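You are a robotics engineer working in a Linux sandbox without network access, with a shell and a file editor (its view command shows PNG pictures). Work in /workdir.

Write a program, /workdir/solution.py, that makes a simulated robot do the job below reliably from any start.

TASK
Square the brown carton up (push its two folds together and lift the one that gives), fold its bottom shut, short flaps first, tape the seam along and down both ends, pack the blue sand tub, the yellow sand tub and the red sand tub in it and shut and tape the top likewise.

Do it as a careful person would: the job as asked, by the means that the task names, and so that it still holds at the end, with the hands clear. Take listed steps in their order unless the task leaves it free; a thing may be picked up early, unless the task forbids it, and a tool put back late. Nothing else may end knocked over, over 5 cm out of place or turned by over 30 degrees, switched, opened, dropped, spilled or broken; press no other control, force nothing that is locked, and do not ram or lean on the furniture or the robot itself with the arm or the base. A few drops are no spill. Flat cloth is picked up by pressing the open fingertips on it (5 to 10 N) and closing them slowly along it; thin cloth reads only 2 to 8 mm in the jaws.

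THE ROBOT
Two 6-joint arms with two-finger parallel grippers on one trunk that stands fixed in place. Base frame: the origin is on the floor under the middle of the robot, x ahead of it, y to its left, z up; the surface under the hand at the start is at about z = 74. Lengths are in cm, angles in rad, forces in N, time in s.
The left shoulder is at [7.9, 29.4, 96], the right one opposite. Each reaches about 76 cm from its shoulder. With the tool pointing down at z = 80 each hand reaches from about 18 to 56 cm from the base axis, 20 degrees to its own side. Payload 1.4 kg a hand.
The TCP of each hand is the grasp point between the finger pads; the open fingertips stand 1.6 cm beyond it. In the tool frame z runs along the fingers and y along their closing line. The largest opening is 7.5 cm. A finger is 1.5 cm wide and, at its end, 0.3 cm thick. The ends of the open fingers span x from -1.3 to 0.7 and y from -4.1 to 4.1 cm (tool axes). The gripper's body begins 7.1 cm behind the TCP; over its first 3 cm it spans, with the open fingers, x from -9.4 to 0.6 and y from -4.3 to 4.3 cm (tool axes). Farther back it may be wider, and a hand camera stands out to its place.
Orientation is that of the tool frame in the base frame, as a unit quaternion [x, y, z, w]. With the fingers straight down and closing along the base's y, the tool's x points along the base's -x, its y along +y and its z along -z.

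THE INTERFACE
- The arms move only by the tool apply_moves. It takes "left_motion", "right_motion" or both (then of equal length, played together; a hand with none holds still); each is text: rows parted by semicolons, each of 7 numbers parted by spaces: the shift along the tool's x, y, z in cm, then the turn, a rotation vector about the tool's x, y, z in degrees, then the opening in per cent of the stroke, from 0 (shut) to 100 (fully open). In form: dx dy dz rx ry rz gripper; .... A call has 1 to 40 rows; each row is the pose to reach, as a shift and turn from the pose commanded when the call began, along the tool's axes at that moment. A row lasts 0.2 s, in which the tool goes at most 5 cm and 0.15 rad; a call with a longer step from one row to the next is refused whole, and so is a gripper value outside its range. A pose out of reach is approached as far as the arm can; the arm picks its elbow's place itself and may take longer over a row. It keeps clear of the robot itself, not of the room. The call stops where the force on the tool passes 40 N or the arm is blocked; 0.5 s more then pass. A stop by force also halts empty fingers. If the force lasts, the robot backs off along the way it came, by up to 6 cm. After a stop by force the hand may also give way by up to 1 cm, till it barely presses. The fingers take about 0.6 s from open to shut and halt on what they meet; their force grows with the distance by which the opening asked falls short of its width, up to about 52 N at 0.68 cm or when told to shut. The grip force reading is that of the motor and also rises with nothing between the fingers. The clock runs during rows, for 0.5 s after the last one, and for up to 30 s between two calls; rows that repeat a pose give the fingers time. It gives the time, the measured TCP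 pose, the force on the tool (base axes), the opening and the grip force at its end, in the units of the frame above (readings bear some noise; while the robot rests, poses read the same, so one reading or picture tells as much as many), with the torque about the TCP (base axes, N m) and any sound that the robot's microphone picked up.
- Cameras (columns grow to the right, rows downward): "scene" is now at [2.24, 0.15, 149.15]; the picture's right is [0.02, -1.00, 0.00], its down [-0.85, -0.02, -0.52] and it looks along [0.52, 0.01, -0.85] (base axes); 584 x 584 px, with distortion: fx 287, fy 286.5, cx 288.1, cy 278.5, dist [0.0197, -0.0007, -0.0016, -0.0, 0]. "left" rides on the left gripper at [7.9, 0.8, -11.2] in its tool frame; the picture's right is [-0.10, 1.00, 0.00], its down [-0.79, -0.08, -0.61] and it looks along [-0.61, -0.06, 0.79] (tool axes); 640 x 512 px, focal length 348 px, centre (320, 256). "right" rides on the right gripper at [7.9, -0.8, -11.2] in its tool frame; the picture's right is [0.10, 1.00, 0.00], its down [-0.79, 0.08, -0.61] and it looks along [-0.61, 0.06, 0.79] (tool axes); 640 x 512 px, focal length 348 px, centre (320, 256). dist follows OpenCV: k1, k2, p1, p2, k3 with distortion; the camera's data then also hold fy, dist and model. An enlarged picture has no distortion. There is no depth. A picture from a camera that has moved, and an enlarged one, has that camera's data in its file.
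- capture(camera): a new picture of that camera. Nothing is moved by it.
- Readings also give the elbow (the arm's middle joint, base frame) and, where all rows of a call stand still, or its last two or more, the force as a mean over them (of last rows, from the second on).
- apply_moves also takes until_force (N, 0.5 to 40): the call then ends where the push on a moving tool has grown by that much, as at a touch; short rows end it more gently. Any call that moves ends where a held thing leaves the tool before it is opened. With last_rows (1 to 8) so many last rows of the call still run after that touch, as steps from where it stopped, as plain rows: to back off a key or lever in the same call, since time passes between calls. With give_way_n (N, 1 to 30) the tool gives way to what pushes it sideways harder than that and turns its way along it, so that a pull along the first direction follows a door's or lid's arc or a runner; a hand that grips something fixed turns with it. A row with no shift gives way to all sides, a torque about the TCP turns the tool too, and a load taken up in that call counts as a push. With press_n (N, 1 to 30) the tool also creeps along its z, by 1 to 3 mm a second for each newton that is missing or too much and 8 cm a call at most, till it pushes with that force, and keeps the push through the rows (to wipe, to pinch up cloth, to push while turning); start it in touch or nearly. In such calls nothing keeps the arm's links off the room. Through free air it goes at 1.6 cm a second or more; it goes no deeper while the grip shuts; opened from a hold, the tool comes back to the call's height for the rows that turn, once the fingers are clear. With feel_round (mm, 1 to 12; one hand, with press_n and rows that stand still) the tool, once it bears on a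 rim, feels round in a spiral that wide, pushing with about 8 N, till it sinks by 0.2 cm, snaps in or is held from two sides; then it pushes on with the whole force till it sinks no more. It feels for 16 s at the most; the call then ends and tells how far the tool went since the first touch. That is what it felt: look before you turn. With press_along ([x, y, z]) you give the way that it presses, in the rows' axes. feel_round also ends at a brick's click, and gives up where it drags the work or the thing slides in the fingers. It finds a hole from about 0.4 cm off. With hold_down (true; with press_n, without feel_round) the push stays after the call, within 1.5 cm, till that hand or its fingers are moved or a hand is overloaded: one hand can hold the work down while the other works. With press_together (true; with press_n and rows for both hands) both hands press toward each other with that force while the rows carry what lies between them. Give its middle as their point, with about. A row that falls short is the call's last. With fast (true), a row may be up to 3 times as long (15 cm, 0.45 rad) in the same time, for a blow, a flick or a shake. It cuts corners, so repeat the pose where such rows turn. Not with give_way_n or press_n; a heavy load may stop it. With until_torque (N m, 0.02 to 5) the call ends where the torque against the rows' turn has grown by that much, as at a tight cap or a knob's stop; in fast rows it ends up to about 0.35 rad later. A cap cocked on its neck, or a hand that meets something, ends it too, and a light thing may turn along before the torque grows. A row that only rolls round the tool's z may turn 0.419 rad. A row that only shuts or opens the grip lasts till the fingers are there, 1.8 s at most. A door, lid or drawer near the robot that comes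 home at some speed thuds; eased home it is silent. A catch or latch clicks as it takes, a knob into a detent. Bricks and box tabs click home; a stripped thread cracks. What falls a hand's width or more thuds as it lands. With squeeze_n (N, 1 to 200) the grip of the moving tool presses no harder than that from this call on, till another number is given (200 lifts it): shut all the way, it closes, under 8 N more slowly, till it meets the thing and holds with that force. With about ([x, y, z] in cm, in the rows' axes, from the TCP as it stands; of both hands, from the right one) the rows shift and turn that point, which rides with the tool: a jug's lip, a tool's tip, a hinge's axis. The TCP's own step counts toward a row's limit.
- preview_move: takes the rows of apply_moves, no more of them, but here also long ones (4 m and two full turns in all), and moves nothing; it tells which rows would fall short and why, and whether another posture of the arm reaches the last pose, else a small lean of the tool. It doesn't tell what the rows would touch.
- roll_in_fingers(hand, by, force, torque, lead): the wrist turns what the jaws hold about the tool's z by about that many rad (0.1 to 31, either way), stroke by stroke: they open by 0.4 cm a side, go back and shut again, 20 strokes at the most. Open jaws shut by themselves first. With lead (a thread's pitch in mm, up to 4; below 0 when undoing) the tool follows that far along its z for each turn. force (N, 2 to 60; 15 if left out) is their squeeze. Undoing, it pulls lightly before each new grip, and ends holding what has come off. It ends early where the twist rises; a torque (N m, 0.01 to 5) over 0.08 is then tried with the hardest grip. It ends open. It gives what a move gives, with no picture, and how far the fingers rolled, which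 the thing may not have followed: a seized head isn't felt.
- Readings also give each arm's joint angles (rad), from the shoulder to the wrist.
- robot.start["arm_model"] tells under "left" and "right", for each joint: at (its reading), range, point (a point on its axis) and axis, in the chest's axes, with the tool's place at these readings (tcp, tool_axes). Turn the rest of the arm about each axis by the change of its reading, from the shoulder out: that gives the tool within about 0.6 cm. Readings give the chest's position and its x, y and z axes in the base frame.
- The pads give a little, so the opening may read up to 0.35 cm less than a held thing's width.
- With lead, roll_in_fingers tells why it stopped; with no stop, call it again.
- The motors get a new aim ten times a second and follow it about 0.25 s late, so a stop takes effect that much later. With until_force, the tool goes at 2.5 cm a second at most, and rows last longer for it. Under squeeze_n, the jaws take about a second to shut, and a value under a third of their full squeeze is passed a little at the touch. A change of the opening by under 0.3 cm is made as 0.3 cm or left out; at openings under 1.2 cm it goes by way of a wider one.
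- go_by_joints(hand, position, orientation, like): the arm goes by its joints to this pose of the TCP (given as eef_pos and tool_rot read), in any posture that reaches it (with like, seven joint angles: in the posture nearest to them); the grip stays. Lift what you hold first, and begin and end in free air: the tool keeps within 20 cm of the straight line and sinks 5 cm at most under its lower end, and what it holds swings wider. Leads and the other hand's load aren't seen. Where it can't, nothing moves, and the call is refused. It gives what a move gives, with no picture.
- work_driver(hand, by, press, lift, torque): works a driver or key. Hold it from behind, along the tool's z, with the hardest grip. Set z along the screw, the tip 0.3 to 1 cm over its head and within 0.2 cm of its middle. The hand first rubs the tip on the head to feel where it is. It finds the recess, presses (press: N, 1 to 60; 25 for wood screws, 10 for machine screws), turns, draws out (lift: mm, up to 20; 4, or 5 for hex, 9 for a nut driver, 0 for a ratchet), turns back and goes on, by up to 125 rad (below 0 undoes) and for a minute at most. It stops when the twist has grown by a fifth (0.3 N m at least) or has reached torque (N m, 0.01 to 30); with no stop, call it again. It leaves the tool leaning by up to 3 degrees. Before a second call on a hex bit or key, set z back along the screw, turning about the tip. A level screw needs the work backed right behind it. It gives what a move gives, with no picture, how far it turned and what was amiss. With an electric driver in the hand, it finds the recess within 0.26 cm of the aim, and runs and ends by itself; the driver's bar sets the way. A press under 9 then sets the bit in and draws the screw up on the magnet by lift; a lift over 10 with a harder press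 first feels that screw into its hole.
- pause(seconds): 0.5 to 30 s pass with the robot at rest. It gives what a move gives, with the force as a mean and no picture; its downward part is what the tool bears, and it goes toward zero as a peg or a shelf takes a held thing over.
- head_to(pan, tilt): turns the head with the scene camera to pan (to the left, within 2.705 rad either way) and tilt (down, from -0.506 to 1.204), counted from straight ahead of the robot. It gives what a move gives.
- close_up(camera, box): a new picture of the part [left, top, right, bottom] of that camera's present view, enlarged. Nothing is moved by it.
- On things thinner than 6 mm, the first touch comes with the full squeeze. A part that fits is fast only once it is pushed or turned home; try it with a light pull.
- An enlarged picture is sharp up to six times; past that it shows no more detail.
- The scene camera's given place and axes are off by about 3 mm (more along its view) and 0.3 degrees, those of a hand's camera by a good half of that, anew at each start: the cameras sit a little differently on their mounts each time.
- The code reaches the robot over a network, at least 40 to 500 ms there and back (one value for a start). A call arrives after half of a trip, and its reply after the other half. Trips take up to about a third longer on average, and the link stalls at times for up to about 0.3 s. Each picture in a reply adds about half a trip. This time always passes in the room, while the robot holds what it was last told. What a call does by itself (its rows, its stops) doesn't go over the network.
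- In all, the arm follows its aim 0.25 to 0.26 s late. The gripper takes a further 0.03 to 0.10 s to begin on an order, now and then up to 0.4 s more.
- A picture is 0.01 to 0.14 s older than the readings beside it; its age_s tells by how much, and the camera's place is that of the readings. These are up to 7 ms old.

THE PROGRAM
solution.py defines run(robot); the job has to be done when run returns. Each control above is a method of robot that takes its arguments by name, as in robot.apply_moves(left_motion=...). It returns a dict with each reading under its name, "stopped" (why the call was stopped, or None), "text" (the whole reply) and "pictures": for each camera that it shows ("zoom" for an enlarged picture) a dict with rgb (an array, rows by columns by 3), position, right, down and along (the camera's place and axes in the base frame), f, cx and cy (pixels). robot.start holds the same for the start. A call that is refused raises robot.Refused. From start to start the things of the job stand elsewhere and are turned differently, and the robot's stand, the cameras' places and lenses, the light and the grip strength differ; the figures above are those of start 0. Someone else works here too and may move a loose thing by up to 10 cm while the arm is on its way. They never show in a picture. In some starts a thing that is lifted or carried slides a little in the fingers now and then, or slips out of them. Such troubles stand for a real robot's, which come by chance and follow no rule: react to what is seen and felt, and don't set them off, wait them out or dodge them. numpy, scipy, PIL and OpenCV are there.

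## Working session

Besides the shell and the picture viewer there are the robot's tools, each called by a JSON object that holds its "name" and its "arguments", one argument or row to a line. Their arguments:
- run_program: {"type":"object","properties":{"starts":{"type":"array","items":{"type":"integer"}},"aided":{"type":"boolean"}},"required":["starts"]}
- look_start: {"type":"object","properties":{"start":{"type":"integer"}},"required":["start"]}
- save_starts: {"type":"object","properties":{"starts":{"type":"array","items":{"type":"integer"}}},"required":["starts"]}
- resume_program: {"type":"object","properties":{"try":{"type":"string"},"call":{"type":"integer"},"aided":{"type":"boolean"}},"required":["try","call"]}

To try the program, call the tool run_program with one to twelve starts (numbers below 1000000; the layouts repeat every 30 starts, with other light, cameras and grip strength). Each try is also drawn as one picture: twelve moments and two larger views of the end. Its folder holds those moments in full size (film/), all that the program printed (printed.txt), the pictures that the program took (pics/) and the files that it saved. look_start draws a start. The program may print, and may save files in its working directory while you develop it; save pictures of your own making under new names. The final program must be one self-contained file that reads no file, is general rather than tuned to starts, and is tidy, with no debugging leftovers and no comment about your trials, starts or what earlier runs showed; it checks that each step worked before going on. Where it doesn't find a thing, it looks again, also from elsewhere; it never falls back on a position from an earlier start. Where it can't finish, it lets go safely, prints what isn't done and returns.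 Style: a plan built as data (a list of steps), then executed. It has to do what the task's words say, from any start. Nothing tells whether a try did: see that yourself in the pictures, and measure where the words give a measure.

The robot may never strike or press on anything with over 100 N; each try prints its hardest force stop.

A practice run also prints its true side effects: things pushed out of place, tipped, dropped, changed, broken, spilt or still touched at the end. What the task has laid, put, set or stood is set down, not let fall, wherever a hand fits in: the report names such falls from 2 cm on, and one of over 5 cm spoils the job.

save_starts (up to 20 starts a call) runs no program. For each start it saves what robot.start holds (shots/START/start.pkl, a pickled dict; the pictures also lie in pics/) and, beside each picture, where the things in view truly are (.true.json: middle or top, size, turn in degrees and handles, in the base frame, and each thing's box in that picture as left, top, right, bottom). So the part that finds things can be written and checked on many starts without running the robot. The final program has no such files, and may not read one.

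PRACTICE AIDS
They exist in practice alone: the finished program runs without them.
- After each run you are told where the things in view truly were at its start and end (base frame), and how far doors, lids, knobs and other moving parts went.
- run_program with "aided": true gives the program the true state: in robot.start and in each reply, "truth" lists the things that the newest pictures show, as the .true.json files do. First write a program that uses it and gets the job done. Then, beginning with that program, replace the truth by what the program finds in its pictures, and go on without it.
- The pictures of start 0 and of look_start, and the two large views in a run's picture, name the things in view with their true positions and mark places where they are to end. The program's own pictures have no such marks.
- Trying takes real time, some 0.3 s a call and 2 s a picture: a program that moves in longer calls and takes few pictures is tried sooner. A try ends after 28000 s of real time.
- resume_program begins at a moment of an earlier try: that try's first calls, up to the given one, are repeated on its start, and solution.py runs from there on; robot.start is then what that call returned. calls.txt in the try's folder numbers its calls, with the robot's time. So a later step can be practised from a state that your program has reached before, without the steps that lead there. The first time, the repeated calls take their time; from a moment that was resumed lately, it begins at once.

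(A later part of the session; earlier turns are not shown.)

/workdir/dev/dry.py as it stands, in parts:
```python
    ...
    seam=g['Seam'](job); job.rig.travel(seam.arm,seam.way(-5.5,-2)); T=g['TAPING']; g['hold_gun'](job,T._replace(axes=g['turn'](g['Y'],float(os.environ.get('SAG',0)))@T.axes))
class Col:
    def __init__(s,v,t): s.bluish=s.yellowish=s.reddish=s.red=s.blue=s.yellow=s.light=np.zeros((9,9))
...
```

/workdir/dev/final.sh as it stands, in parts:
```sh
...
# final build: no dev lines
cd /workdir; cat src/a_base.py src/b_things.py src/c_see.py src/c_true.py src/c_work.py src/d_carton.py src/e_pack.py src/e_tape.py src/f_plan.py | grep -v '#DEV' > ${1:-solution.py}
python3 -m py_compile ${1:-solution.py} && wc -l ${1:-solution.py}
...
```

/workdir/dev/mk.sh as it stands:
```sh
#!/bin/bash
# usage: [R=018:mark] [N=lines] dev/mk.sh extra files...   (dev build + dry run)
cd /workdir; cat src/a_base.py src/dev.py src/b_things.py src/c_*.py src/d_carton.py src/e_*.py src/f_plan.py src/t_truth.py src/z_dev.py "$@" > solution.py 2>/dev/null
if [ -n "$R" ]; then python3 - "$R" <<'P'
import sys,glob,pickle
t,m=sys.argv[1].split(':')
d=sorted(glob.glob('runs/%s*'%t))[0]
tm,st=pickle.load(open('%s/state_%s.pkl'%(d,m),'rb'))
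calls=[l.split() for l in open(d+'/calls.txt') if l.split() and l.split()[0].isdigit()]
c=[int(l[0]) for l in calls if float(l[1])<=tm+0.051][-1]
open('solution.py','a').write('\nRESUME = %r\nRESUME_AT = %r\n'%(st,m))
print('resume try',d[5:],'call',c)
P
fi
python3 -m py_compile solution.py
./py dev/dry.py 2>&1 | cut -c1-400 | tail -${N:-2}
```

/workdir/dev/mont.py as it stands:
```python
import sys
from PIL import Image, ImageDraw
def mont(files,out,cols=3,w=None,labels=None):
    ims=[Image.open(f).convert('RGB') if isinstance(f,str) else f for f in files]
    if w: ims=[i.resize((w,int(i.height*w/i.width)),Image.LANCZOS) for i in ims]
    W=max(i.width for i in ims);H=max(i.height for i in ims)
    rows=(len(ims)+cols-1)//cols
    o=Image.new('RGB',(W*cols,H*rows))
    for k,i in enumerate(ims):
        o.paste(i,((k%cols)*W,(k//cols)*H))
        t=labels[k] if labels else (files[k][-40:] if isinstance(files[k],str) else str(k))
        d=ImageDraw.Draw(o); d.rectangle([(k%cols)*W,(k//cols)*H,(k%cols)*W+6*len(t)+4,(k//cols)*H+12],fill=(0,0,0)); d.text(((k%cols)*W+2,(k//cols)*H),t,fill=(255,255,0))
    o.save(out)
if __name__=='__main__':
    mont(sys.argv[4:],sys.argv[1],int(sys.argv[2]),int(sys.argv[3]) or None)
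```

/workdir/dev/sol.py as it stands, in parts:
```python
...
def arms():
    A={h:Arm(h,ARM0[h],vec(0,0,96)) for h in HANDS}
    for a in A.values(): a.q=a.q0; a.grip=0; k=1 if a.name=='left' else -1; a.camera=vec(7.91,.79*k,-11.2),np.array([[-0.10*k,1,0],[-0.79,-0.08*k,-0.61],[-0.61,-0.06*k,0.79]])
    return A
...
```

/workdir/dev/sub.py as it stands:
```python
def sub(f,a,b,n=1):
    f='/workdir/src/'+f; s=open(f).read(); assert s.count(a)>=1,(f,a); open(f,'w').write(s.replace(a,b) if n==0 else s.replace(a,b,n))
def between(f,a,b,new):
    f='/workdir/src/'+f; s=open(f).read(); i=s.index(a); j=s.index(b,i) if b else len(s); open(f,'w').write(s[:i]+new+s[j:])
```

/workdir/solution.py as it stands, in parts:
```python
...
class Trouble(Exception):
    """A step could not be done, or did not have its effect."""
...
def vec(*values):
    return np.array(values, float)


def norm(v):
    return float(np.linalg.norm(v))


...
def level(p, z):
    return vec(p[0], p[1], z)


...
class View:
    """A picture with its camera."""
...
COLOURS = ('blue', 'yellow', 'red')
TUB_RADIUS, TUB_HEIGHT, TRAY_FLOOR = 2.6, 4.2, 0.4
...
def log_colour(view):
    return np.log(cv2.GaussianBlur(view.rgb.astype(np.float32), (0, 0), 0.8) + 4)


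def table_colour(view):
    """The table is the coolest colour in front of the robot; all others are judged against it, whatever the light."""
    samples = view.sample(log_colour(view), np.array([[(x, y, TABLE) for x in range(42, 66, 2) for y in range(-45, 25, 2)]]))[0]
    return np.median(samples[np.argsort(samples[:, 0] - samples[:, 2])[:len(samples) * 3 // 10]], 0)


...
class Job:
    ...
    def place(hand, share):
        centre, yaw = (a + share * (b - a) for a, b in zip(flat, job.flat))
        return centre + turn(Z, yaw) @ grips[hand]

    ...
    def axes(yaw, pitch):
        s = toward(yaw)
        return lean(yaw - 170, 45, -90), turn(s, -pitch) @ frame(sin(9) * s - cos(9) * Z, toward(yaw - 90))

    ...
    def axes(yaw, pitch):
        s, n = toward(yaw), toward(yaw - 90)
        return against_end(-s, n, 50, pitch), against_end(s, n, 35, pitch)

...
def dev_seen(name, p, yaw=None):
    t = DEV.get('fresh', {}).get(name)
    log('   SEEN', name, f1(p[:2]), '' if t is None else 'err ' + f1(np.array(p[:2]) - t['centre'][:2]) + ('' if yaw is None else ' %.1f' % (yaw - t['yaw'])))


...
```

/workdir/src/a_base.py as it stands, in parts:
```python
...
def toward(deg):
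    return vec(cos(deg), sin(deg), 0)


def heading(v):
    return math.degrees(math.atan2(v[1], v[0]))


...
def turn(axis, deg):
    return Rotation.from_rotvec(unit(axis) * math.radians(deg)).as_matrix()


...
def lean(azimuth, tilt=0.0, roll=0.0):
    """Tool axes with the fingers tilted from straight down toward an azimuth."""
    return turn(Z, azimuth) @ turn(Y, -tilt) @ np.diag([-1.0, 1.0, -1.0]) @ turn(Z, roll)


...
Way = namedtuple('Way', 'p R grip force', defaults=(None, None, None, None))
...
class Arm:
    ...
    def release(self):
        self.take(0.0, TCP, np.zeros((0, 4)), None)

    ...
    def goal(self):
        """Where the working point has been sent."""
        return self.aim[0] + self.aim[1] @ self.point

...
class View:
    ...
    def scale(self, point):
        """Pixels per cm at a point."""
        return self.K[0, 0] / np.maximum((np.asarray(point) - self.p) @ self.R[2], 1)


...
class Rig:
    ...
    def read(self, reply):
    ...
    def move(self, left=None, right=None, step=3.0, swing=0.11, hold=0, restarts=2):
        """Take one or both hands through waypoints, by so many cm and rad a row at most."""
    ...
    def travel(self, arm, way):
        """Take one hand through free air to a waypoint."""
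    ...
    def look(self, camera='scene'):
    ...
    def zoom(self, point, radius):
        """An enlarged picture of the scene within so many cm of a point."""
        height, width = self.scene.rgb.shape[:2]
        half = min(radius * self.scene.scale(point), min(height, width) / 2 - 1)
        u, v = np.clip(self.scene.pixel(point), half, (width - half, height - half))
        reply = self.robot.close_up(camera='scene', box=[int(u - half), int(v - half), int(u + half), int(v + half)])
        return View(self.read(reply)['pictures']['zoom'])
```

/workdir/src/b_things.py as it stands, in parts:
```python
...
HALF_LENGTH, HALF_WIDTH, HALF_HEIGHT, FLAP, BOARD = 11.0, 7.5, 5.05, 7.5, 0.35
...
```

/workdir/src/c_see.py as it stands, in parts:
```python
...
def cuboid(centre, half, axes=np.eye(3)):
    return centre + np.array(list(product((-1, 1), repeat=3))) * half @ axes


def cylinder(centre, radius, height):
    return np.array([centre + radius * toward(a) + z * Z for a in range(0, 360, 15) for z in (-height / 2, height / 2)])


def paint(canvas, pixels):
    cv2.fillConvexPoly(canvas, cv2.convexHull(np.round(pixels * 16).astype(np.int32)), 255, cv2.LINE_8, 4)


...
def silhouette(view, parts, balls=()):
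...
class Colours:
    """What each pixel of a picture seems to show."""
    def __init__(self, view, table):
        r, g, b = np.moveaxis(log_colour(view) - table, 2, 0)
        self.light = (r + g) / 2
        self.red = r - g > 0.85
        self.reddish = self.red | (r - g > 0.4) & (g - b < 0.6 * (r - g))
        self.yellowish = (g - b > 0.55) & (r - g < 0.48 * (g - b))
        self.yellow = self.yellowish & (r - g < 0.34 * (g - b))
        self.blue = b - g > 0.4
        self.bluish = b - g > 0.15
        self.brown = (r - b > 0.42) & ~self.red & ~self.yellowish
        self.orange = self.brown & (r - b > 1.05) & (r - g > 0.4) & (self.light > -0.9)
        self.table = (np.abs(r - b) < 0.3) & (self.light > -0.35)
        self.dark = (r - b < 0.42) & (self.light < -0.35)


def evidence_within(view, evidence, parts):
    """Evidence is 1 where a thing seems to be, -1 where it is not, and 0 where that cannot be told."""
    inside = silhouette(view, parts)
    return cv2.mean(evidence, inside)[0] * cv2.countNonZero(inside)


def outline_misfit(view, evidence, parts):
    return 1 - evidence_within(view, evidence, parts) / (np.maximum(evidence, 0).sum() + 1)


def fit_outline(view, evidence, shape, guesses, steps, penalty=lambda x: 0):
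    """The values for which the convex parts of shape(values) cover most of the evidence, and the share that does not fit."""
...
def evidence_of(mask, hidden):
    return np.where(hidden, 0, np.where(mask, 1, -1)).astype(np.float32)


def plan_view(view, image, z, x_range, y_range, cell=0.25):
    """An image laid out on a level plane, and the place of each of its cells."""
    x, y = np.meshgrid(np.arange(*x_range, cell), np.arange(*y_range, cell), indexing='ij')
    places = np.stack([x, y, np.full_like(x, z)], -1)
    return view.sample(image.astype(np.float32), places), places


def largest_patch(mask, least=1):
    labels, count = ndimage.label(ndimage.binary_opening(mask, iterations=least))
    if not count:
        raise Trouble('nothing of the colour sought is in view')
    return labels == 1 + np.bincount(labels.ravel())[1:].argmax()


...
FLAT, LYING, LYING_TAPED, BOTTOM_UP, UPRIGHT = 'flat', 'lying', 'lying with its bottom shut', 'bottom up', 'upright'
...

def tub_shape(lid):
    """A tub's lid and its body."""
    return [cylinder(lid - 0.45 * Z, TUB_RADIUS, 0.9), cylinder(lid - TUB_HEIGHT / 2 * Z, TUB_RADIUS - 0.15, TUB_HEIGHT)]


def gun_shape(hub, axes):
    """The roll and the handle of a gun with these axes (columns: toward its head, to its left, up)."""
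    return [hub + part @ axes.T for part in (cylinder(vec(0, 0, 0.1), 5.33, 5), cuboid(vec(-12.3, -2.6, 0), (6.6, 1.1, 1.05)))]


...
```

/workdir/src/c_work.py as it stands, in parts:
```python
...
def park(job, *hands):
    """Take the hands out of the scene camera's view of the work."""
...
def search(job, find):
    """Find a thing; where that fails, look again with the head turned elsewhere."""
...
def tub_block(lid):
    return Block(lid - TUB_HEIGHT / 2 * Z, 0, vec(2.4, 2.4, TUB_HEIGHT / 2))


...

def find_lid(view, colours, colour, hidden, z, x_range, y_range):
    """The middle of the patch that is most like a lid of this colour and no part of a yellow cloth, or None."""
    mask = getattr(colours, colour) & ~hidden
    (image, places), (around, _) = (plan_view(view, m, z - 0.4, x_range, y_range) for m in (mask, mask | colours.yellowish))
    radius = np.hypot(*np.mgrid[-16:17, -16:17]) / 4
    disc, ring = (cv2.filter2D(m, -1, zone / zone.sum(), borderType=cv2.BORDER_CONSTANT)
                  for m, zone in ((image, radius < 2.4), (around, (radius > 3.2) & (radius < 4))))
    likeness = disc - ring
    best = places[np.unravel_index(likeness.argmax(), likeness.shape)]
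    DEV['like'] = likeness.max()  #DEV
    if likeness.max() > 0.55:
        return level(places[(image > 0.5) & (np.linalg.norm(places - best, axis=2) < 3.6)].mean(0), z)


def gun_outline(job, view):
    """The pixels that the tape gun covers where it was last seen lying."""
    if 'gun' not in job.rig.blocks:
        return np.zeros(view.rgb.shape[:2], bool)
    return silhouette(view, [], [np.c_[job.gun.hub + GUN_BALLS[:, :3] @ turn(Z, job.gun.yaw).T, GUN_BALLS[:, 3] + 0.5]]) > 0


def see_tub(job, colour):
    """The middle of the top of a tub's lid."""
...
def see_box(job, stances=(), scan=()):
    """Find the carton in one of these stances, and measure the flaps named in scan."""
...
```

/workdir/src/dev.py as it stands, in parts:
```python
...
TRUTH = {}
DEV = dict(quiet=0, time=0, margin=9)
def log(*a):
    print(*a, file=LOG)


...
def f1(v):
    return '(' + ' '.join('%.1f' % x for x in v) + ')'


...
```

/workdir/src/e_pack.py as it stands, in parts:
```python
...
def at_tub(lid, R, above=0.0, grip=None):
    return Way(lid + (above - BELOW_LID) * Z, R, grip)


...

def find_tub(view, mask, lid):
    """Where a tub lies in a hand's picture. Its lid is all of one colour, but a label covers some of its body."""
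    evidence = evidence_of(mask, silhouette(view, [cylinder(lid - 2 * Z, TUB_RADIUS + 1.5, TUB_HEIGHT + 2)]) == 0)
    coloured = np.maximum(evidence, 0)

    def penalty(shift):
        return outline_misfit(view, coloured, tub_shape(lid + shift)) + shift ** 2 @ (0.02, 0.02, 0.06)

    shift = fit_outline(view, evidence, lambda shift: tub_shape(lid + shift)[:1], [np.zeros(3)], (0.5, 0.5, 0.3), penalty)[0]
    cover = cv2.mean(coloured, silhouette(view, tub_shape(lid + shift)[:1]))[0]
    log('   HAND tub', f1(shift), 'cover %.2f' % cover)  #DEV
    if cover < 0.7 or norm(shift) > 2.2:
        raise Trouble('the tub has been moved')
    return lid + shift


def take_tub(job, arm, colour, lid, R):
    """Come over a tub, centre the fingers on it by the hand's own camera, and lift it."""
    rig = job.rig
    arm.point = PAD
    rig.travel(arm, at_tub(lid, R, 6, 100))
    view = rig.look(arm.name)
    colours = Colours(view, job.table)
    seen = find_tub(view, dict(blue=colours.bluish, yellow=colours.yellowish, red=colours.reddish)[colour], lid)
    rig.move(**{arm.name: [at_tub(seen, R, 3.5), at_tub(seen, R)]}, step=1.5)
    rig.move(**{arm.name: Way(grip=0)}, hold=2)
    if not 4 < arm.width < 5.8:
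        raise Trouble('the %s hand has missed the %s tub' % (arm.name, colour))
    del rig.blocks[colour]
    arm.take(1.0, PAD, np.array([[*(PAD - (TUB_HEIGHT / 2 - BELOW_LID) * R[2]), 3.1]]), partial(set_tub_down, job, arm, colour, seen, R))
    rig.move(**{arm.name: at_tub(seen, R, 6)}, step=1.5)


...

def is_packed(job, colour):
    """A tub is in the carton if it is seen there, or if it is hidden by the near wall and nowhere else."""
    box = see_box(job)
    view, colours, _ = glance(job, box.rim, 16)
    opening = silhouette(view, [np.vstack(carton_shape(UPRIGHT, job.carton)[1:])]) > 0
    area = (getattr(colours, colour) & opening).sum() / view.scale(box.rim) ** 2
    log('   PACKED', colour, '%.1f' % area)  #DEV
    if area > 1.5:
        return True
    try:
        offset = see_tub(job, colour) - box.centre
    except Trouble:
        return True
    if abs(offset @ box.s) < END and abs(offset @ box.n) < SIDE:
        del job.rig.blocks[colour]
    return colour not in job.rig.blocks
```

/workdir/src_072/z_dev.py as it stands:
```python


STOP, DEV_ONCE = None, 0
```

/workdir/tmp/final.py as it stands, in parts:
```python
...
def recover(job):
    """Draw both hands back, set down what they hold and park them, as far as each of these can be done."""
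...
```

View /workdir/tmp/m.png

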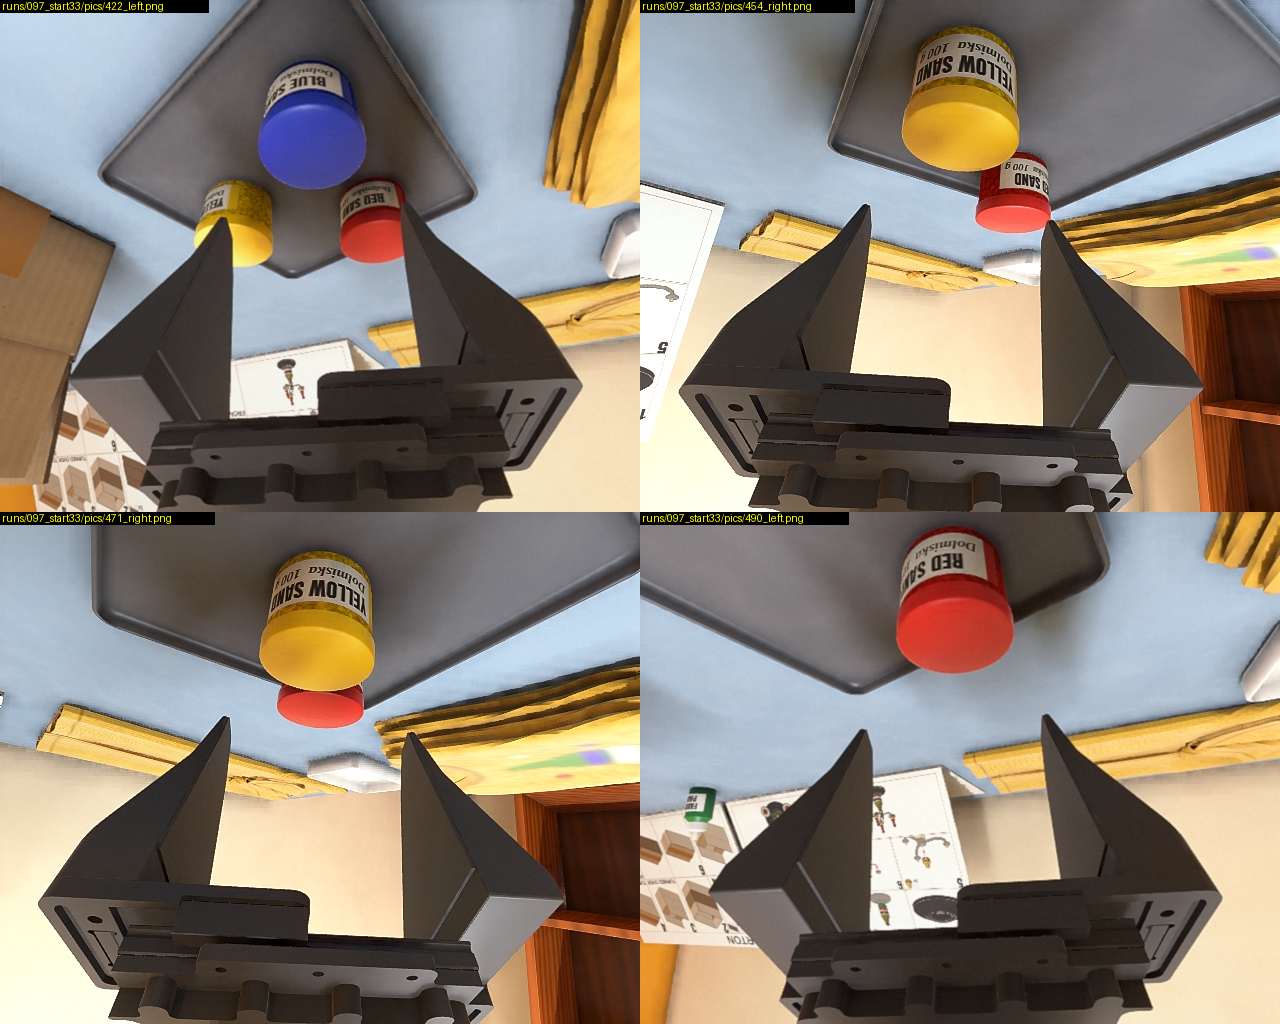

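```bash
cd /workdir && cat > tmp/e.py <<'E'
from sub import *
between('e_pack.py', 'def is_packed(job, colour):', None, '') if False else None
s=open('src/e_pack.py').read()
i=s.index('def is_packed(job, colour):')
s=s[:i]+'''def is_packed(job, colour):
    """Look for a tub in the carton. The near wall hides a part of that, so look again from above."""
    rig, box = job.rig, see_box(job)

    def shows(view):
        opening = silhouette(view, [cuboid(box.rim, (HALF_LENGTH, HALF_WIDTH, 0), turn(Z, box.yaw).T)]) > 0
        area = (getattr(Colours(view, job.table), colour) & opening).sum() / view.scale(box.centre) ** 2
        log('   PACKED', colour, '%.1f' % area)  #DEV
        return area > 2

    if shows(rig.zoom(box.rim, 16)):
        return True
    rig.travel(rig.right, Way(box.rim + 13 * Z - 3 * box.s + 2 * box.n, turn(box.s, -15) @ lean(box.yaw), 100))
    view = rig.look('right')
    park(job, 'right')
    return shows(view)
'''
open('src/e_pack.py','w').write(s)
E
PYTHONPATH=dev ./py tmp/e.py; cat > tmp/top.py <<'E'

STOP, DEV_ONCE = 19, 0
def topple(job, colour, hand, off):
    rig = job.rig; arm = rig.arms[hand]
    lid = see_tub(job, colour); az = heading(lid - arm.points[0]) + off
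    take_tub(job, arm, colour, lid, lean(az, 52))
    spot = lid + 2.0 * Z - 1.5 * toward(az)
    rig.move(**{hand: [at_tub(spot, lean(az, 52), 4), at_tub(spot, lean(az, -12), 2), at_tub(spot, lean(az, -12))]})
    arm.release()
    rig.move(**{hand: Way(grip=100)}, hold=4)
    rig.move(**{hand: Way(arm.goal() + 6 * Z)})
    rig.blocks[colour] = tub_block(lid)
    park(job)
    rig.zoom(lid, 16); log('TOPPLED', TRUTH.get(colour + ' sand tub'))
_resume = resume
def resume(job):
    k = _resume(job)
    for a in (('blue', 'left', 0), ('yellow', 'right', 0), ('red', 'left', -20)):
        try: topple(job, *a)
        except Trouble as t: log('EXP', t); recover(job)
    return k
_fl = find_lid
def find_lid(*a):
    r = _fl(*a); log('   like %.2f' % DEV.get('like', 0)); return r
E
N=30 R=097_start40:16 dev/mk.sh tmp/top.py | grep -v "^t\|margin"
```

```text
resume try 097_start40 call 374
   TUB None None
== 19 pack the red tub
   direct red -1.3
   pass red left (51.7 20.0 78.6) (37.2 0.0 78.2) 3
   direct red 3
   TUB None None
DRY OK arms gap 26.7 time 207 cpu 11.2
```

{"name": "resume_program", "arguments": {
  "try": "097_start40",
  "call": 374,
  "aided": true
}}

```text
start 40: the program ran to its end; ended at 1062 s after 112 calls; force stops 0; side effects: none; picture: runs/098_start40/film.png
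truly, at the start (base frame, cm): brown carton middle [41.4, -14.9, 74.2], turned -96.0 degrees; blue sand tub middle [43.2, 20.3, 76.5], turned -99.0 degrees; brown carton inside top [37.0, -14.4, 81.8], turned -96.0 degrees; yellow sand tub middle [47.5, 11.5, 76.5], turned -62.0 degrees; red sand tub middle [52.3, 20.1, 76.5], turned -93.0 degrees; brown carton left bottom flap middle [33.4, -10.5, 74.8], turned to 0.0 degrees (shut 90.0, open 0.0); brown carton front bottom flap middle [32.6, -13.9, 74.2], turned to 0.0 degrees (shut 90.0, open 0.0); brown carton left wall middle [41.8, -11.4, 74.8], turned to 2.0 degrees (shut 90.0, open 0.0); order tray middle [47.9, 16.3, 74.6], turned -81.0 degrees; brown carton back bottom flap middle [31.1, -28.9, 75.1], turned to 0.0 degrees (shut 90.0, open 0.0); brown carton left top flap middle [50.2, -12.2, 74.8], turned to 0.0 degrees (shut 90.0, open 0.0); brown carton back wall middle [39.9, -29.8, 75.1], turned to 178.0 degrees (shut 90.0, open 0.0); brown carton front top flap middle [50.3, -15.8, 74.2], turned to 0.0 degrees (shut 90.0, open 0.0); folded yellow t-shirt middle [46.8, 40.8, 77.1], turned -89.0 degrees; brown carton back top flap middle [48.7, -30.7, 75.1], turned to 0.0 degrees (shut 90.0, open 0.0); folded yellow t-shirt middle [47.9, 40.1, 75.0], turned -91.0 degrees
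truly, at the end (base frame, cm): brown carton middle [53.1, -19.8, 79.2], turned -86.0 degrees; blue sand tub middle [43.0, 19.4, 76.9], turned -105.0 degrees; yellow sand tub middle [47.4, 11.5, 76.5], turned -62.0 degrees; red sand tub middle [51.9, 20.8, 76.9], turned -120.0 degrees; folded yellow t-shirt middle [46.8, 40.8, 77.1], turned -89.0 degrees; brown carton right top flap middle [46.3, -31.8, 87.7], turned to 0.0 degrees (shut 90.0, open 0.0); brown carton back top flap middle [37.1, -21.6, 88.1], turned to -10.7 degrees (shut 90.0, open 0.0); folded yellow t-shirt middle [47.9, 40.1, 75.0], turned -91.0 degrees; brown carton right wall middle [46.2, -31.8, 79.2], turned to 87.4 degrees (shut 90.0, open 0.0); brown carton back wall middle [37.8, -21.5, 79.2], turned to 92.6 degrees (shut 90.0, open 0.0); red tape gun middle [51.7, -48.1, 76.9], turned 54.0 degrees; tea towel middle [47.6, -68.9, 75.9], its own corners [[36.5, -69.5, 74.1], [45.6, -73.7, 74.1], [60.7, -71.1, 74.1], [46.4, -71.7, 79.7]], 20% lying open; brown carton right bottom flap middle [45.8, -28.0, 74.6], turned to 89.8 degrees (shut 90.0, open 0.0); order tray middle [47.9, 16.3, 74.6], turned -81.0 degrees
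truly, parts that move: brown carton left bottom flap turns from 90 (shut) to 0 (open) degrees: 0 at the start, 0 to 145.9 on the way, 89.8 at the end; brown carton front bottom flap turns from 90 (shut) to 0 (open) degrees: 0 at the start, -34.4 to 90.3 on the way, 90.1 at the end; brown carton left wall turns from 90 (shut) to 0 (open) degrees: 2 at the start, 2 to 135 on the way, 87.4 at the end; brown carton back bottom flap turns from 90 (shut) to 0 (open) degrees: 0 at the start, -21.3 to 90.3 on the way, 90 at the end; brown carton left top flap turns from 90 (shut) to 0 (open) degrees: 0 at the start, 0 to 0 on the way, 0 at the end; brown carton back wall turns from 90 (shut) to 0 (open) degrees: 178 at the start, 45 to 178 on the way, 92.6 at the end; brown carton front top flap turns from 90 (shut) to 0 (open) degrees: 0 at the start, -22.5 to 24.5 on the way, -7.6 at the end; brown carton back top flap turns from 90 (shut) to 0 (open) degrees: 0 at the start, -33.8 to 5.7 on the way, -10.7 at the end
Trouble with "pack the blue tub": the red tub is not found.
Trouble with "pack the blue tub": the red tub is not found.
Trouble with "pack the blue tub": the red tub is not found.
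Trouble with "pack the blue tub": the red tub is not found.
Not done: pack the blue tub; pack the yellow tub; pack the red tub; fold the short top flaps; fold the near top flap; fold the far top flap; lay the gun ready for the top; turn the carton for taping its top; tape the top; put the gun back.
```

```bash
cd /workdir && grep -v "ANG\|^t\|BENT" runs/098_start40/log.txt | head -40 | cut -c1-200; ls runs/098_start40/pics | grep png | tr '\n' ' '; z=$(ls runs/098_start40/pics/*zoom*.png | sed -n 3p); ./py dev/mont.py tmp/m.png 2 584 $z $(ls runs/098_start40/pics/*scene*.png | tail -1)
```

```text
   like 0.99
   SEEN blue sand tub (42.8 20.3) err (-0.4 -0.0)
   HAND tub (-0.6 0.8 -0.0) cover 0.96
TOPPLED {'name': 'blue sand tub', 'centre': [43.0, 19.4, 76.9], 'size': [5.2, 5.2, 4.2], 'yaw': -105.0, 'tilt': 86, 'foot_top_z': [73.5, 80.3]}
   like 0.95
   SEEN yellow sand tub (47.1 11.6) err (-0.4 0.1)
   HAND tub (-0.2 -0.2 0.5) cover 0.95
EXP the right hand cannot reach its place
   like 0.99
   SEEN red sand tub (51.7 20.0) err (-0.6 -0.1)
   HAND tub (-0.5 0.9 0.1) cover 0.97
TOPPLED {'name': 'red sand tub', 'centre': [51.9, 20.8, 76.9], 'size': [5.2, 5.2, 4.2], 'yaw': -120.0, 'tilt': 86, 'foot_top_z': [73.5, 80.3]}
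== 17 pack the blue tub
   BOX upright (45.1 -20.6 94.4 92.5 -12.0 -8.0 0.0 0.0) misfit 0.02 err (-0.3 -0.0 0.1) yaw 0.3 skew 87
   like 0.96
   SEEN yellow sand tub (47.0 11.7) err (-0.4 0.2)
   like 0.28
   SEARCH (-0.35, 0.95) the red tub is not found
   like 0.28
   SEARCH (-0.65, 0.85) the red tub is not found
   like 0.28
   SEARCH (0.0, 0.85) the red tub is not found
TROUBLE the red tub is not found [('pack', 1825), ('see_tub', 1109), ('search', 1033), ('search', 1029), ('find', 1104)]
   BOX upright (45.1 -20.7 94.3 92.7 -12.0 -8.0 0.0 0.0) misfit 0.02 err (-0.3 -0.0 0.1) yaw 0.2 skew 87
   PACKED blue 0.0
   PACKED blue 0.0
FAILED 17 pack the blue tub
== 17 pack the blue tub
   BOX upright (45.1 -20.7 94.3 92.6 -12.0 -8.0 0.0 0.0) misfit 0.02 err (-0.3 -0.0 0.1) yaw 0.3 skew 87
   like 0.96
   SEEN yellow sand tub (47.1 11.7) err (-0.3 0.2)
   like 0.30
   SEARCH (-0.35, 0.95) the red tub is not found
   like 0.31
   SEARCH (-0.65, 0.85) the red tub is not found
   like 0.28
   SEARCH (0.0, 0.85) the red tub is not found
TROUBLE the red tub is not found [('pack', 1825), ('see_tub', 1109), ('search', 1033), ('search', 1029), ('find', 1104)]
   BOX upright (45.1 -20.7 94.4 92.6 -12.0 -8.0 0.0 0.0) misfit 0.02 err (-0.3 -0.0 0.1) yaw 0.3 skew 87
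   PACKED blue 0.0
427_scene.png 428_scene.png 430_left.png 438_zoom.png 439_scene.png 442_right.png 451_scene.png 453_left.png 461_zoom.png 462_scene.png 463_zoom.png 464_scene.png 465_scene.png 467_scene.png 468_scene.png 470_scene.png 471_scene.png 473_scene.png 474_zoom.png 475_scene.png 476_zoom.png 477_zoom.png 479_right.png 481_scene.png 482_zoom.png 483_scene.png 484_scene.png 486_scene.png 487_scene.png 489_scene.png 490_scene.png 492_scene.png 493_zoom.png 494_scene.png 495_zoom.png 496_zoom.png 498_right.png 500_scene.png 501_zoom.png 502_scene.png 503_scene.png 505_scene.png 506_scene.png 508_scene.png 509_scene.png 511_scene.png 512_zoom.png 513_scene.png 514_zoom.png 515_zoom.png 517_right.png 519_scene.png 520_zoom.png 521_scene.png 522_scene.png 524_scene.png 525_scene.png 527_scene.png 528_scene.png 530_scene.png 531_zoom.png 532_scene.png 533_zoom.png 534_zoom.png 536_right.png 
```

View /workdir/tmp/m.png

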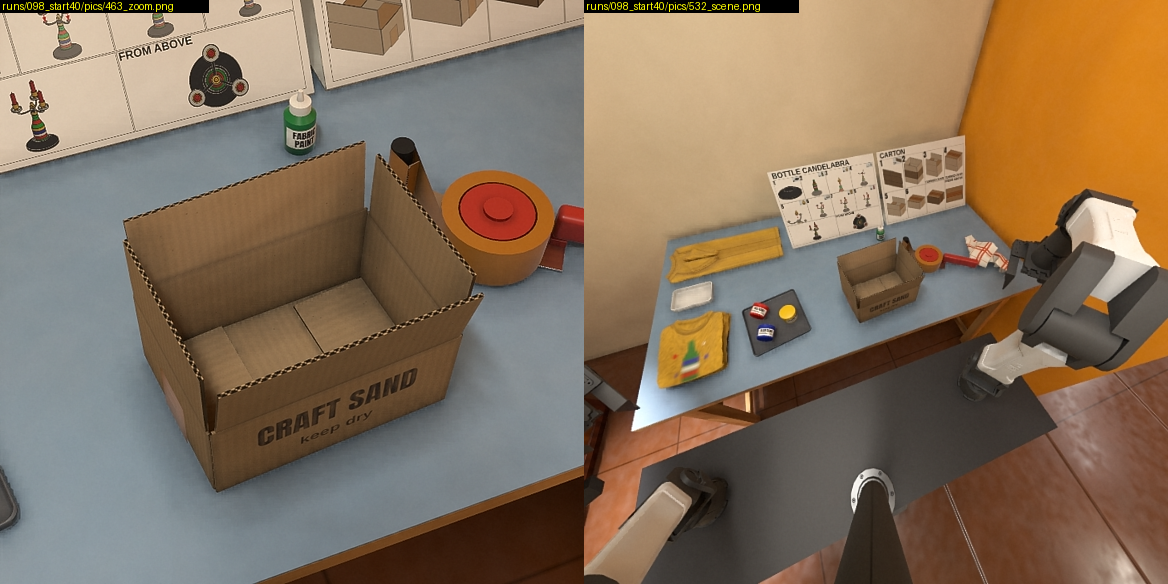

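```bash
cd /workdir; ls dev; cat > tmp/t.py <<'E'
import json,sys,glob,numpy as np,cv2
from PIL import Image
g={'__name__':'lib'}; exec(compile(open('/workdir/solution.py').read(),'s','exec'),g); globals().update(g)
def load(f):
    d=json.load(open(f[:-4]+'.json')); d['rgb']=np.array(Image.open(f).convert('RGB')); return View(d)
print(json.load(open('runs/098_start40/pics/532_scene.json')).keys())
out=[]
for f in ('runs/098_start40/pics/532_scene.png','runs/098_start40/pics/461_zoom.png'):
    v=load(f)
    if 'scene' in f: T=table_colour(v)
    c=Colours(v,T); r,gg,b=np.moveaxis(log_colour(v)-T,2,0)
    white=(c.light>0.15)&(r-b>0.2)&(gg-b<0.5)&(r-gg<0.4)
    im=np.zeros(v.rgb.shape,np.uint8); im[white]=200; im[c.red]=(255,0,0); im[c.blue]=(0,0,255); im[c.yellow]=(255,255,0)
    if 'scene' in f:
        out+=[cv2.resize(x[200:440,30:430],None,fx=1.6,fy=1.6,interpolation=0) for x in (v.rgb,im)]
    else: out+=[cv2.resize(x,(640,640))[130:514] for x in (v.rgb,im)]
Image.fromarray(np.vstack([np.hstack(out[:2]),np.hstack(out[2:])])).save('tmp/m.png')
E
./py tmp/t.py
```

```text
align.py
base.py
cat.sh
corners.awk
corners.sh
dry.py
fake.py
final.sh
geo.py
last.sh
layouts.pkl
lg.sh
lib.py
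mc.sh
mk.sh
mont.py
off.py
pic.py
sol.py
sub.py
sum.sh
z.sh
dict_keys(['position', 'right', 'down', 'along', 'f', 'cx', 'cy', 'fy', 'dist', 'model', 'age_s'])
```

View /workdir/tmp/m.png

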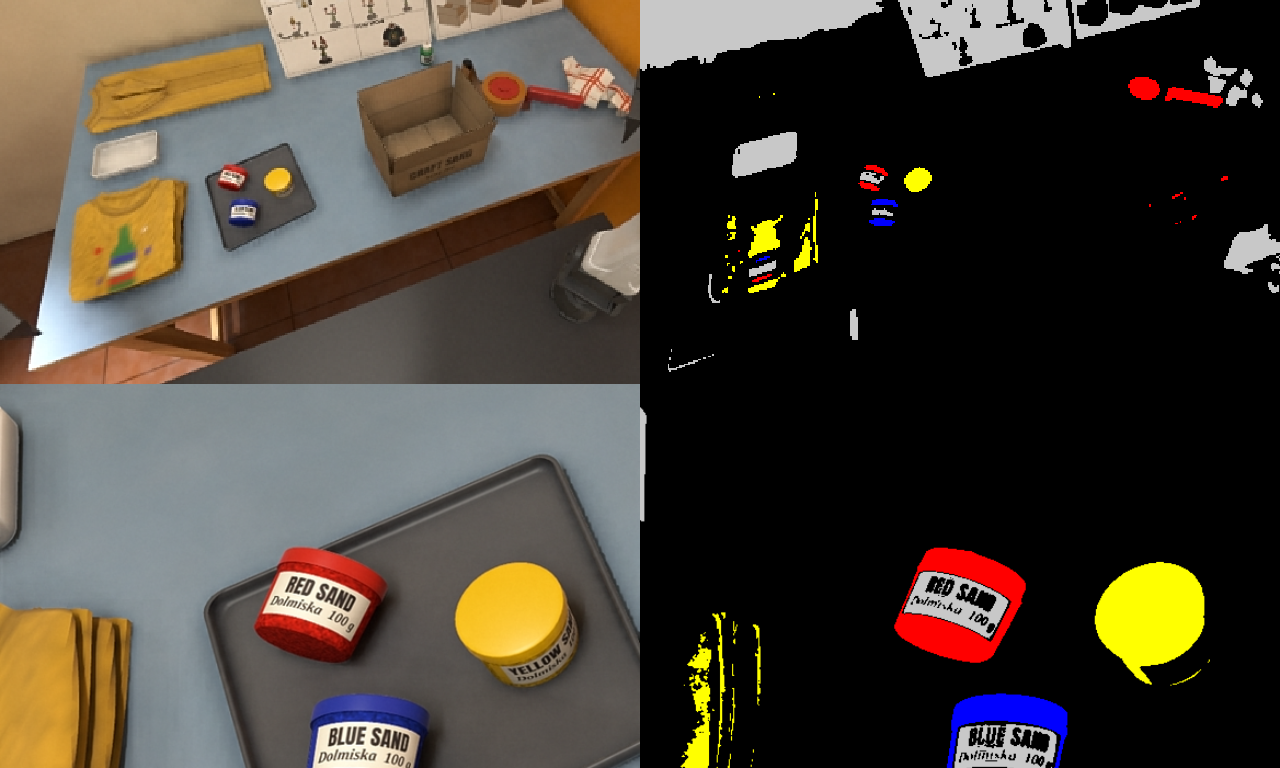

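```bash
cd /workdir && cat > tmp/e.py <<'E'
from sub import *
between('c_see.py', 'def tub_shape(lid):', 'def gun_shape(', '''def tub_shape(lid, axes=np.eye(3)):
    """A tub's lid and its body, turned about its middle to these axes."""
    parts = cylinder((TUB_HEIGHT / 2 - 0.45) * Z, TUB_RADIUS, 0.9), cylinder(vec(0, 0, 0), TUB_RADIUS - 0.15, TUB_HEIGHT)
    return [lid - TUB_HEIGHT / 2 * Z + part @ axes.T for part in parts]


''')
sub('c_see.py', """        self.dark = (r - b < 0.42) & (self.light < -0.35)
""", """        self.dark = (r - b < 0.42) & (self.light < -0.35)

    def lid(self, colour):
        return dict(blue=self.blue, yellow=self.yellow, red=self.red)[colour]

    def tub(self, colour):
        return dict(blue=self.bluish, yellow=self.yellowish, red=self.reddish)[colour]
""")
between('c_work.py', 'def find_lid(', 'def gun_outline(', '''def find_lid(view, colours, colour, hidden, z, x_range, y_range):
    """The middle of the patch that is most like a tub of this colour and no part of a yellow cloth, or None.

    A tub that has fallen over may show only two bands of its colour, with its label between them.
    """
    radius = np.hypot(*np.mgrid[-16:17, -16:17]) / 4
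    cloth = plan_view(view, colours.yellowish, z - 0.4, x_range, y_range)[0]
    for mask, depth, bridge, least in ((colours.lid(colour), 0.4, 0, 0.7), (colours.tub(colour), 1.6, 1.6, 0.65)):
        image, places = plan_view(view, mask & ~hidden, z - depth, x_range, y_range)
        image = cv2.morphologyEx(image, cv2.MORPH_CLOSE, np.uint8(radius <= bridge))
        disc, ring = (cv2.filter2D(m, -1, zone / zone.sum(), borderType=cv2.BORDER_CONSTANT)
                      for m, zone in ((image, radius < 2.4), (np.maximum(image, cloth), (radius > 3.2) & (radius < 4))))
        likeness = disc - ring
        best = places[np.unravel_index(likeness.argmax(), likeness.shape)]
        DEV.setdefault('like', []).append(round(float(likeness.max()), 2))  #DEV
        if likeness.max() > least:
            return level(places[(image > 0.5) & (np.linalg.norm(places - best, axis=2) < 3.6)].mean(0), z)


''')
sub('dev.py', "    log('   SEEN', name, f1(p[:2]),", "    log('   SEEN', name, DEV.pop('like', ''), f1(p[:2]),")
between('e_pack.py', 'def find_tub(', 'def take_tub(', '''def find_toppled_tub(view, evidence, lid):
    """The same for a tub that lies on its side, or None if it looks more like one that stands at this place."""
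    whole = np.zeros(evidence.shape, np.uint8)
    paint(whole, np.argwhere(largest_patch(evidence > 0))[:, ::-1])
    evidence = evidence_of(whole > 0, evidence == 0)
    values, misfit = fit_outline(view, evidence, lambda v: tub_shape(lid + level(v, 0.4), turn(toward(v[2]), 90)),
                                 [vec(0, 0, yaw) for yaw in range(0, 360, 20)], (0.5, 0.5, 10))
    log('   LYING', f1(values), '%.3f standing %.3f' % (misfit, outline_misfit(view, evidence, tub_shape(lid))))  #DEV
    if misfit < min(0.12, 0.6 * outline_misfit(view, evidence, tub_shape(lid))):
        return lid + level(values, 0)


def find_tub(view, mask, lid):
    """Where a tub is in a hand's picture. Its lid is all of one colour, but a label covers some of its body."""
    evidence = evidence_of(mask, silhouette(view, [cylinder(lid - 2 * Z, TUB_RADIUS + 1.5, TUB_HEIGHT + 2)]) == 0)
    coloured = np.maximum(evidence, 0)

    def penalty(shift):
        return outline_misfit(view, coloured, tub_shape(lid + shift)) + shift ** 2 @ (0.02, 0.02, 0.06)

    shift = fit_outline(view, evidence, lambda shift: tub_shape(lid + shift)[:1], [np.zeros(3)], (0.5, 0.5, 0.3), penalty)[0]
    cover = cv2.mean(coloured, silhouette(view, tub_shape(lid + shift)[:1]))[0]
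    log('   HAND tub', f1(shift), 'cover %.2f' % cover)  #DEV
    pickle.dump((view.__dict__, mask, lid, DEV.get('fresh')), open('tub_%04d.pkl' % DEV['time'], 'wb'))  #DEV
    toppled = find_toppled_tub(view, evidence, lid + shift)
    if toppled is not None:
        return level(toppled, lid[2])
    if cover < 0.7 or norm(shift) > 2.2:
        raise Trouble('the tub has been moved')
    return lid + shift


''')
sub('e_pack.py', """    colours = Colours(view, job.table)
    seen = find_tub(view, dict(blue=colours.bluish, yellow=colours.yellowish, red=colours.reddish)[colour], lid)
""", """    seen = find_tub(view, Colours(view, job.table).tub(colour), lid)
""")
sub('e_pack.py', "if not 4 < arm.width < 5.8:", "if not 3.6 < arm.width < 6.6:")
sub('e_pack.py', "(getattr(Colours(view, job.table), colour) & opening)", "(Colours(view, job.table).lid(colour) & opening)")
E
PYTHONPATH=dev ./py tmp/e.py
sed -i 's/class Col:/class Col:\n    tub=lid=lambda s,c:0/' dev/dry.py
./py - <<'E'
s=open('tmp/top.py').read()
s=s[:s.index('_fl = find_lid')]
s=s.replace("('yellow', 'right', 0), ('red', 'left', -20)","('red', 'left', -20), ('yellow', 'left', 0)")
open('tmp/top.py','w').write(s)
E
R=097_start40:16 dev/mk.sh tmp/top.py
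cat > tmp/t.py <<'E'
import json,sys,glob,numpy as np,cv2,re
from PIL import Image
g={'__name__':'lib'}; exec(compile(open('/workdir/solution.py').read(),'s','exec'),g); globals().update(g)
def load(f):
    d=json.load(open(f[:-4]+'.json')); d['rgb']=np.array(Image.open(f).convert('RGB')); return View(d)
import pickle
for d in sorted(glob.glob('runs/09[678]_start*')):
    F=sorted(glob.glob(d+'/pics/*scene.png'))
    edge,re_=map(float,re.search(r'SPOTS (\S+) (\S+)',open(d.replace('098','097')+'/log.txt').read()).groups())
    row=[]
    for f in (F[8],F[-2]):
        v=load(f); c=Colours(v,table_colour(v)); hid=ndimage.binary_dilation(c.orange&~c.yellowish,iterations=8)
        hid=silhouette(v,[cuboid(vec(55,-58,76),(25,20,3))])>0
        for col in COLOURS:
            p=find_lid(v,c,col,hid,78.6,(edge-3,edge+38),(re_+15,45)); row.append('/'.join('%.2f'%x for x in g['DEV'].pop('like')))
    print(d[5:],*row)
E
./py tmp/t.py
```

```text
resume try 097_start40 call 374
   margin 0.36 
DRY OK arms gap 26.7 time 201 cpu 9.8
096_start28 0.99 0.97 1.00 0.00/0.00 0.47/0.46 0.00/0.00
096_start29 0.99 0.93 0.99 0.00/0.00 0.17/0.49 0.00/0.00
096_start30 0.97 0.95 0.97 0.00/0.00 0.23/0.51 0.00/0.00
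096_start32 0.94 0.92 0.96 0.00/0.00 0.19/0.47 0.00/0.00
096_start35 0.91 0.93 0.92 0.00/0.00 0.13/0.57 0.00/0.00
096_start37 1.00 0.96 1.00 0.00/0.00 0.40/0.50 0.00/0.00
096_start38 0.98 0.98 0.98 0.00/0.00 0.33/0.52 0.00/0.00
096_start41 1.00 0.92 1.00 0.00/0.00 0.37/0.51 0.00/0.02
096_start44 1.00 0.91 1.00 0.00/0.00 0.27/0.52 0.00/0.15
096_start47 1.00 0.90 1.00 0.00/0.00 0.33/0.51 0.00/0.19
096_start49 0.94 0.89 0.96 0.00/0.00 0.32/0.50 0.00/0.00
096_start53 0.99 0.95 1.00 0.00/0.00 0.20/0.54 0.00/0.21
097_start31 0.98 0.97 1.00 0.00/0.00 0.11/0.47 0.00/0.00
097_start33 1.00 0.94 1.00 0.00/0.00 0.16/0.46 0.00/0.00
097_start34 0.99 0.94 0.99 0.00/0.00 0.24/0.47 0.00/0.00
097_start36 0.98 0.97 0.98 0.00/0.00 0.17/0.49 0.00/0.00
097_start39 0.98 0.92 1.00 0.00/0.00 0.21/0.49 0.00/0.00
097_start40 0.99 0.94 0.99 0.00/0.00 0.18/0.51 0.00/0.00
097_start42 0.97 0.98 0.98 0.00/0.00 0.31/0.51 0.00/0.00
097_start43 1.00 0.90 1.00 0.00/0.00 0.29/0.46 0.00/0.00
097_start45 0.99 0.95 0.99 0.00/0.00 0.16/0.53 0.00/0.03
097_start46 0.96 0.95 0.96 0.00/0.00 0.17/0.45 0.00/0.00
097_start48 0.99 0.94 1.00 0.00/0.00 0.26/0.45 0.00/0.00
097_start50 0.99 0.95 0.99 0.00/0.00 0.15/0.45 0.00/0.00
098_start40 0.36/0.80 0.97 0.28/0.76 0.33/0.75 0.94 0.28/0.73Traceback (most recent call last):
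  File "/workdir/tmp/e.py", line 38, in <module>
    sub('dev.py', "    log('   SEEN', name, f1(p[:2]),", "    log('   SEEN', name, DEV.pop('like', ''), f1(p[:2]),")
    ~~~^^^^^^^^^^^^^^^^^^^^^^^^^^^^^^^^^^^^^^^^^^^^^^^^^^^^^^^^^^^^^^^^^^^^^^^^^^^^^^^^^^^^^^^^^^^^^^^^^^^^^^^^^^^^^
  File "/workdir/dev/sub.py", line 2, in sub
    f='/workdir/src/'+f; s=open(f).read(); assert s.count(a)>=1,(f,a); open(f,'w').write(s.replace(a,b) if n==0 else s.replace(a,b,n))
                                                  ^^^^^^^^^^^^^
AssertionError: ('/workdir/src/dev.py', "    log('   SEEN', name, f1(p[:2]),")
```

```bash
cd /workdir && ./py - <<'E'
s=open('tmp/e.py').read()
s='from sub import *\n'+s[s.index("sub('dev.py'"):].replace("sub('dev.py'","sub('t_truth.py'")
open('tmp/e.py','w').write(s)
E
PYTHONPATH=dev ./py tmp/e.py && R=097_start40:16 dev/mk.sh tmp/top.py
```

```text
resume try 097_start40 call 374
   margin 0.36 
DRY OK arms gap 26.7 time 201 cpu 10.5
```

{"name": "resume_program", "arguments": {
  "try": "097_start40",
  "call": 374,
  "aided": true
}}

```text
start 40: the program ran to its end; ended at 1210 s after 147 calls; force stops 0; side effects: none; picture: runs/099_start40/film.png
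truly, at the start (base frame, cm): brown carton middle [41.4, -14.9, 74.2], turned -96.0 degrees; blue sand tub middle [43.2, 20.3, 76.5], turned -99.0 degrees; brown carton inside top [37.0, -14.4, 81.8], turned -96.0 degrees; yellow sand tub middle [47.5, 11.5, 76.5], turned -62.0 degrees; red sand tub middle [52.3, 20.1, 76.5], turned -93.0 degrees; brown carton left bottom flap middle [33.4, -10.5, 74.8], turned to 0.0 degrees (shut 90.0, open 0.0); brown carton front bottom flap middle [32.6, -13.9, 74.2], turned to 0.0 degrees (shut 90.0, open 0.0); brown carton left wall middle [41.8, -11.4, 74.8], turned to 2.0 degrees (shut 90.0, open 0.0); order tray middle [47.9, 16.3, 74.6], turned -81.0 degrees; brown carton back bottom flap middle [31.1, -28.9, 75.1], turned to 0.0 degrees (shut 90.0, open 0.0); brown carton left top flap middle [50.2, -12.2, 74.8], turned to 0.0 degrees (shut 90.0, open 0.0); brown carton back wall middle [39.9, -29.8, 75.1], turned to 178.0 degrees (shut 90.0, open 0.0); brown carton front top flap middle [50.3, -15.8, 74.2], turned to 0.0 degrees (shut 90.0, open 0.0); folded yellow t-shirt middle [46.8, 40.8, 77.1], turned -89.0 degrees; brown carton back top flap middle [48.7, -30.7, 75.1], turned to 0.0 degrees (shut 90.0, open 0.0); folded yellow t-shirt middle [47.9, 40.1, 75.0], turned -91.0 degrees
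truly, at the end (base frame, cm): brown carton middle [52.8, -20.1, 79.2], turned -87.0 degrees; blue sand tub middle [45.9, -19.7, 76.8], turned 1.0 degrees; yellow sand tub middle [43.9, -14.2, 77.2], turned -82.0 degrees; red sand tub middle [44.1, -26.0, 77.2], turned -146.0 degrees; folded yellow t-shirt middle [46.8, 40.8, 77.1], turned -89.0 degrees; brown carton right top flap middle [45.8, -32.0, 87.7], turned to -0.2 degrees (shut 90.0, open 0.0); brown carton back top flap middle [36.8, -21.6, 88.1], turned to -10.7 degrees (shut 90.0, open 0.0); folded yellow t-shirt middle [47.9, 40.1, 75.0], turned -91.0 degrees; brown carton right wall middle [45.7, -32.0, 79.2], turned to 87.4 degrees (shut 90.0, open 0.0); brown carton back wall middle [37.5, -21.6, 79.2], turned to 92.6 degrees (shut 90.0, open 0.0); red tape gun middle [51.7, -48.1, 76.9], turned 54.0 degrees; tea towel middle [47.6, -68.9, 75.9], its own corners [[36.5, -69.5, 74.1], [45.6, -73.7, 74.1], [60.7, -71.1, 74.1], [46.4, -71.7, 79.7]], 20% lying open; brown carton right bottom flap middle [45.4, -28.2, 74.5], turned to 89.7 degrees (shut 90.0, open 0.0); brown carton back bottom flap middle [41.3, -21.4, 74.2], turned to 90.0 degrees (shut 90.0, open 0.0); order tray middle [47.9, 16.3, 74.6], turned -81.0 degrees
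truly, parts that move: brown carton left bottom flap turns from 90 (shut) to 0 (open) degrees: 0 at the start, 0 to 89.8 on the way, 89.7 at the end; brown carton front bottom flap turns from 90 (shut) to 0 (open) degrees: 0 at the start, 0 to 90.1 on the way, 90 at the end; brown carton left wall turns from 90 (shut) to 0 (open) degrees: 2 at the start, 2 to 87.4 on the way, 87.4 at the end; brown carton back bottom flap turns from 90 (shut) to 0 (open) degrees: 0 at the start, 0 to 90 on the way, 90 at the end; brown carton left top flap turns from 90 (shut) to 0 (open) degrees: 0 at the start, 0 to 0 on the way, 0 at the end; brown carton back wall turns from 90 (shut) to 0 (open) degrees: 178 at the start, 92.6 to 178 on the way, 92.6 at the end; brown carton front top flap turns from 90 (shut) to 0 (open) degrees: 0 at the start, -7.6 to 0 on the way, -7.6 at the end; brown carton back top flap turns from 90 (shut) to 0 (open) degrees: 0 at the start, -10.7 to 0 on the way, -10.7 at the end
Trouble with "pack the blue tub": the tub has been moved.
Trouble with "pack the blue tub": the tub has been moved.
```

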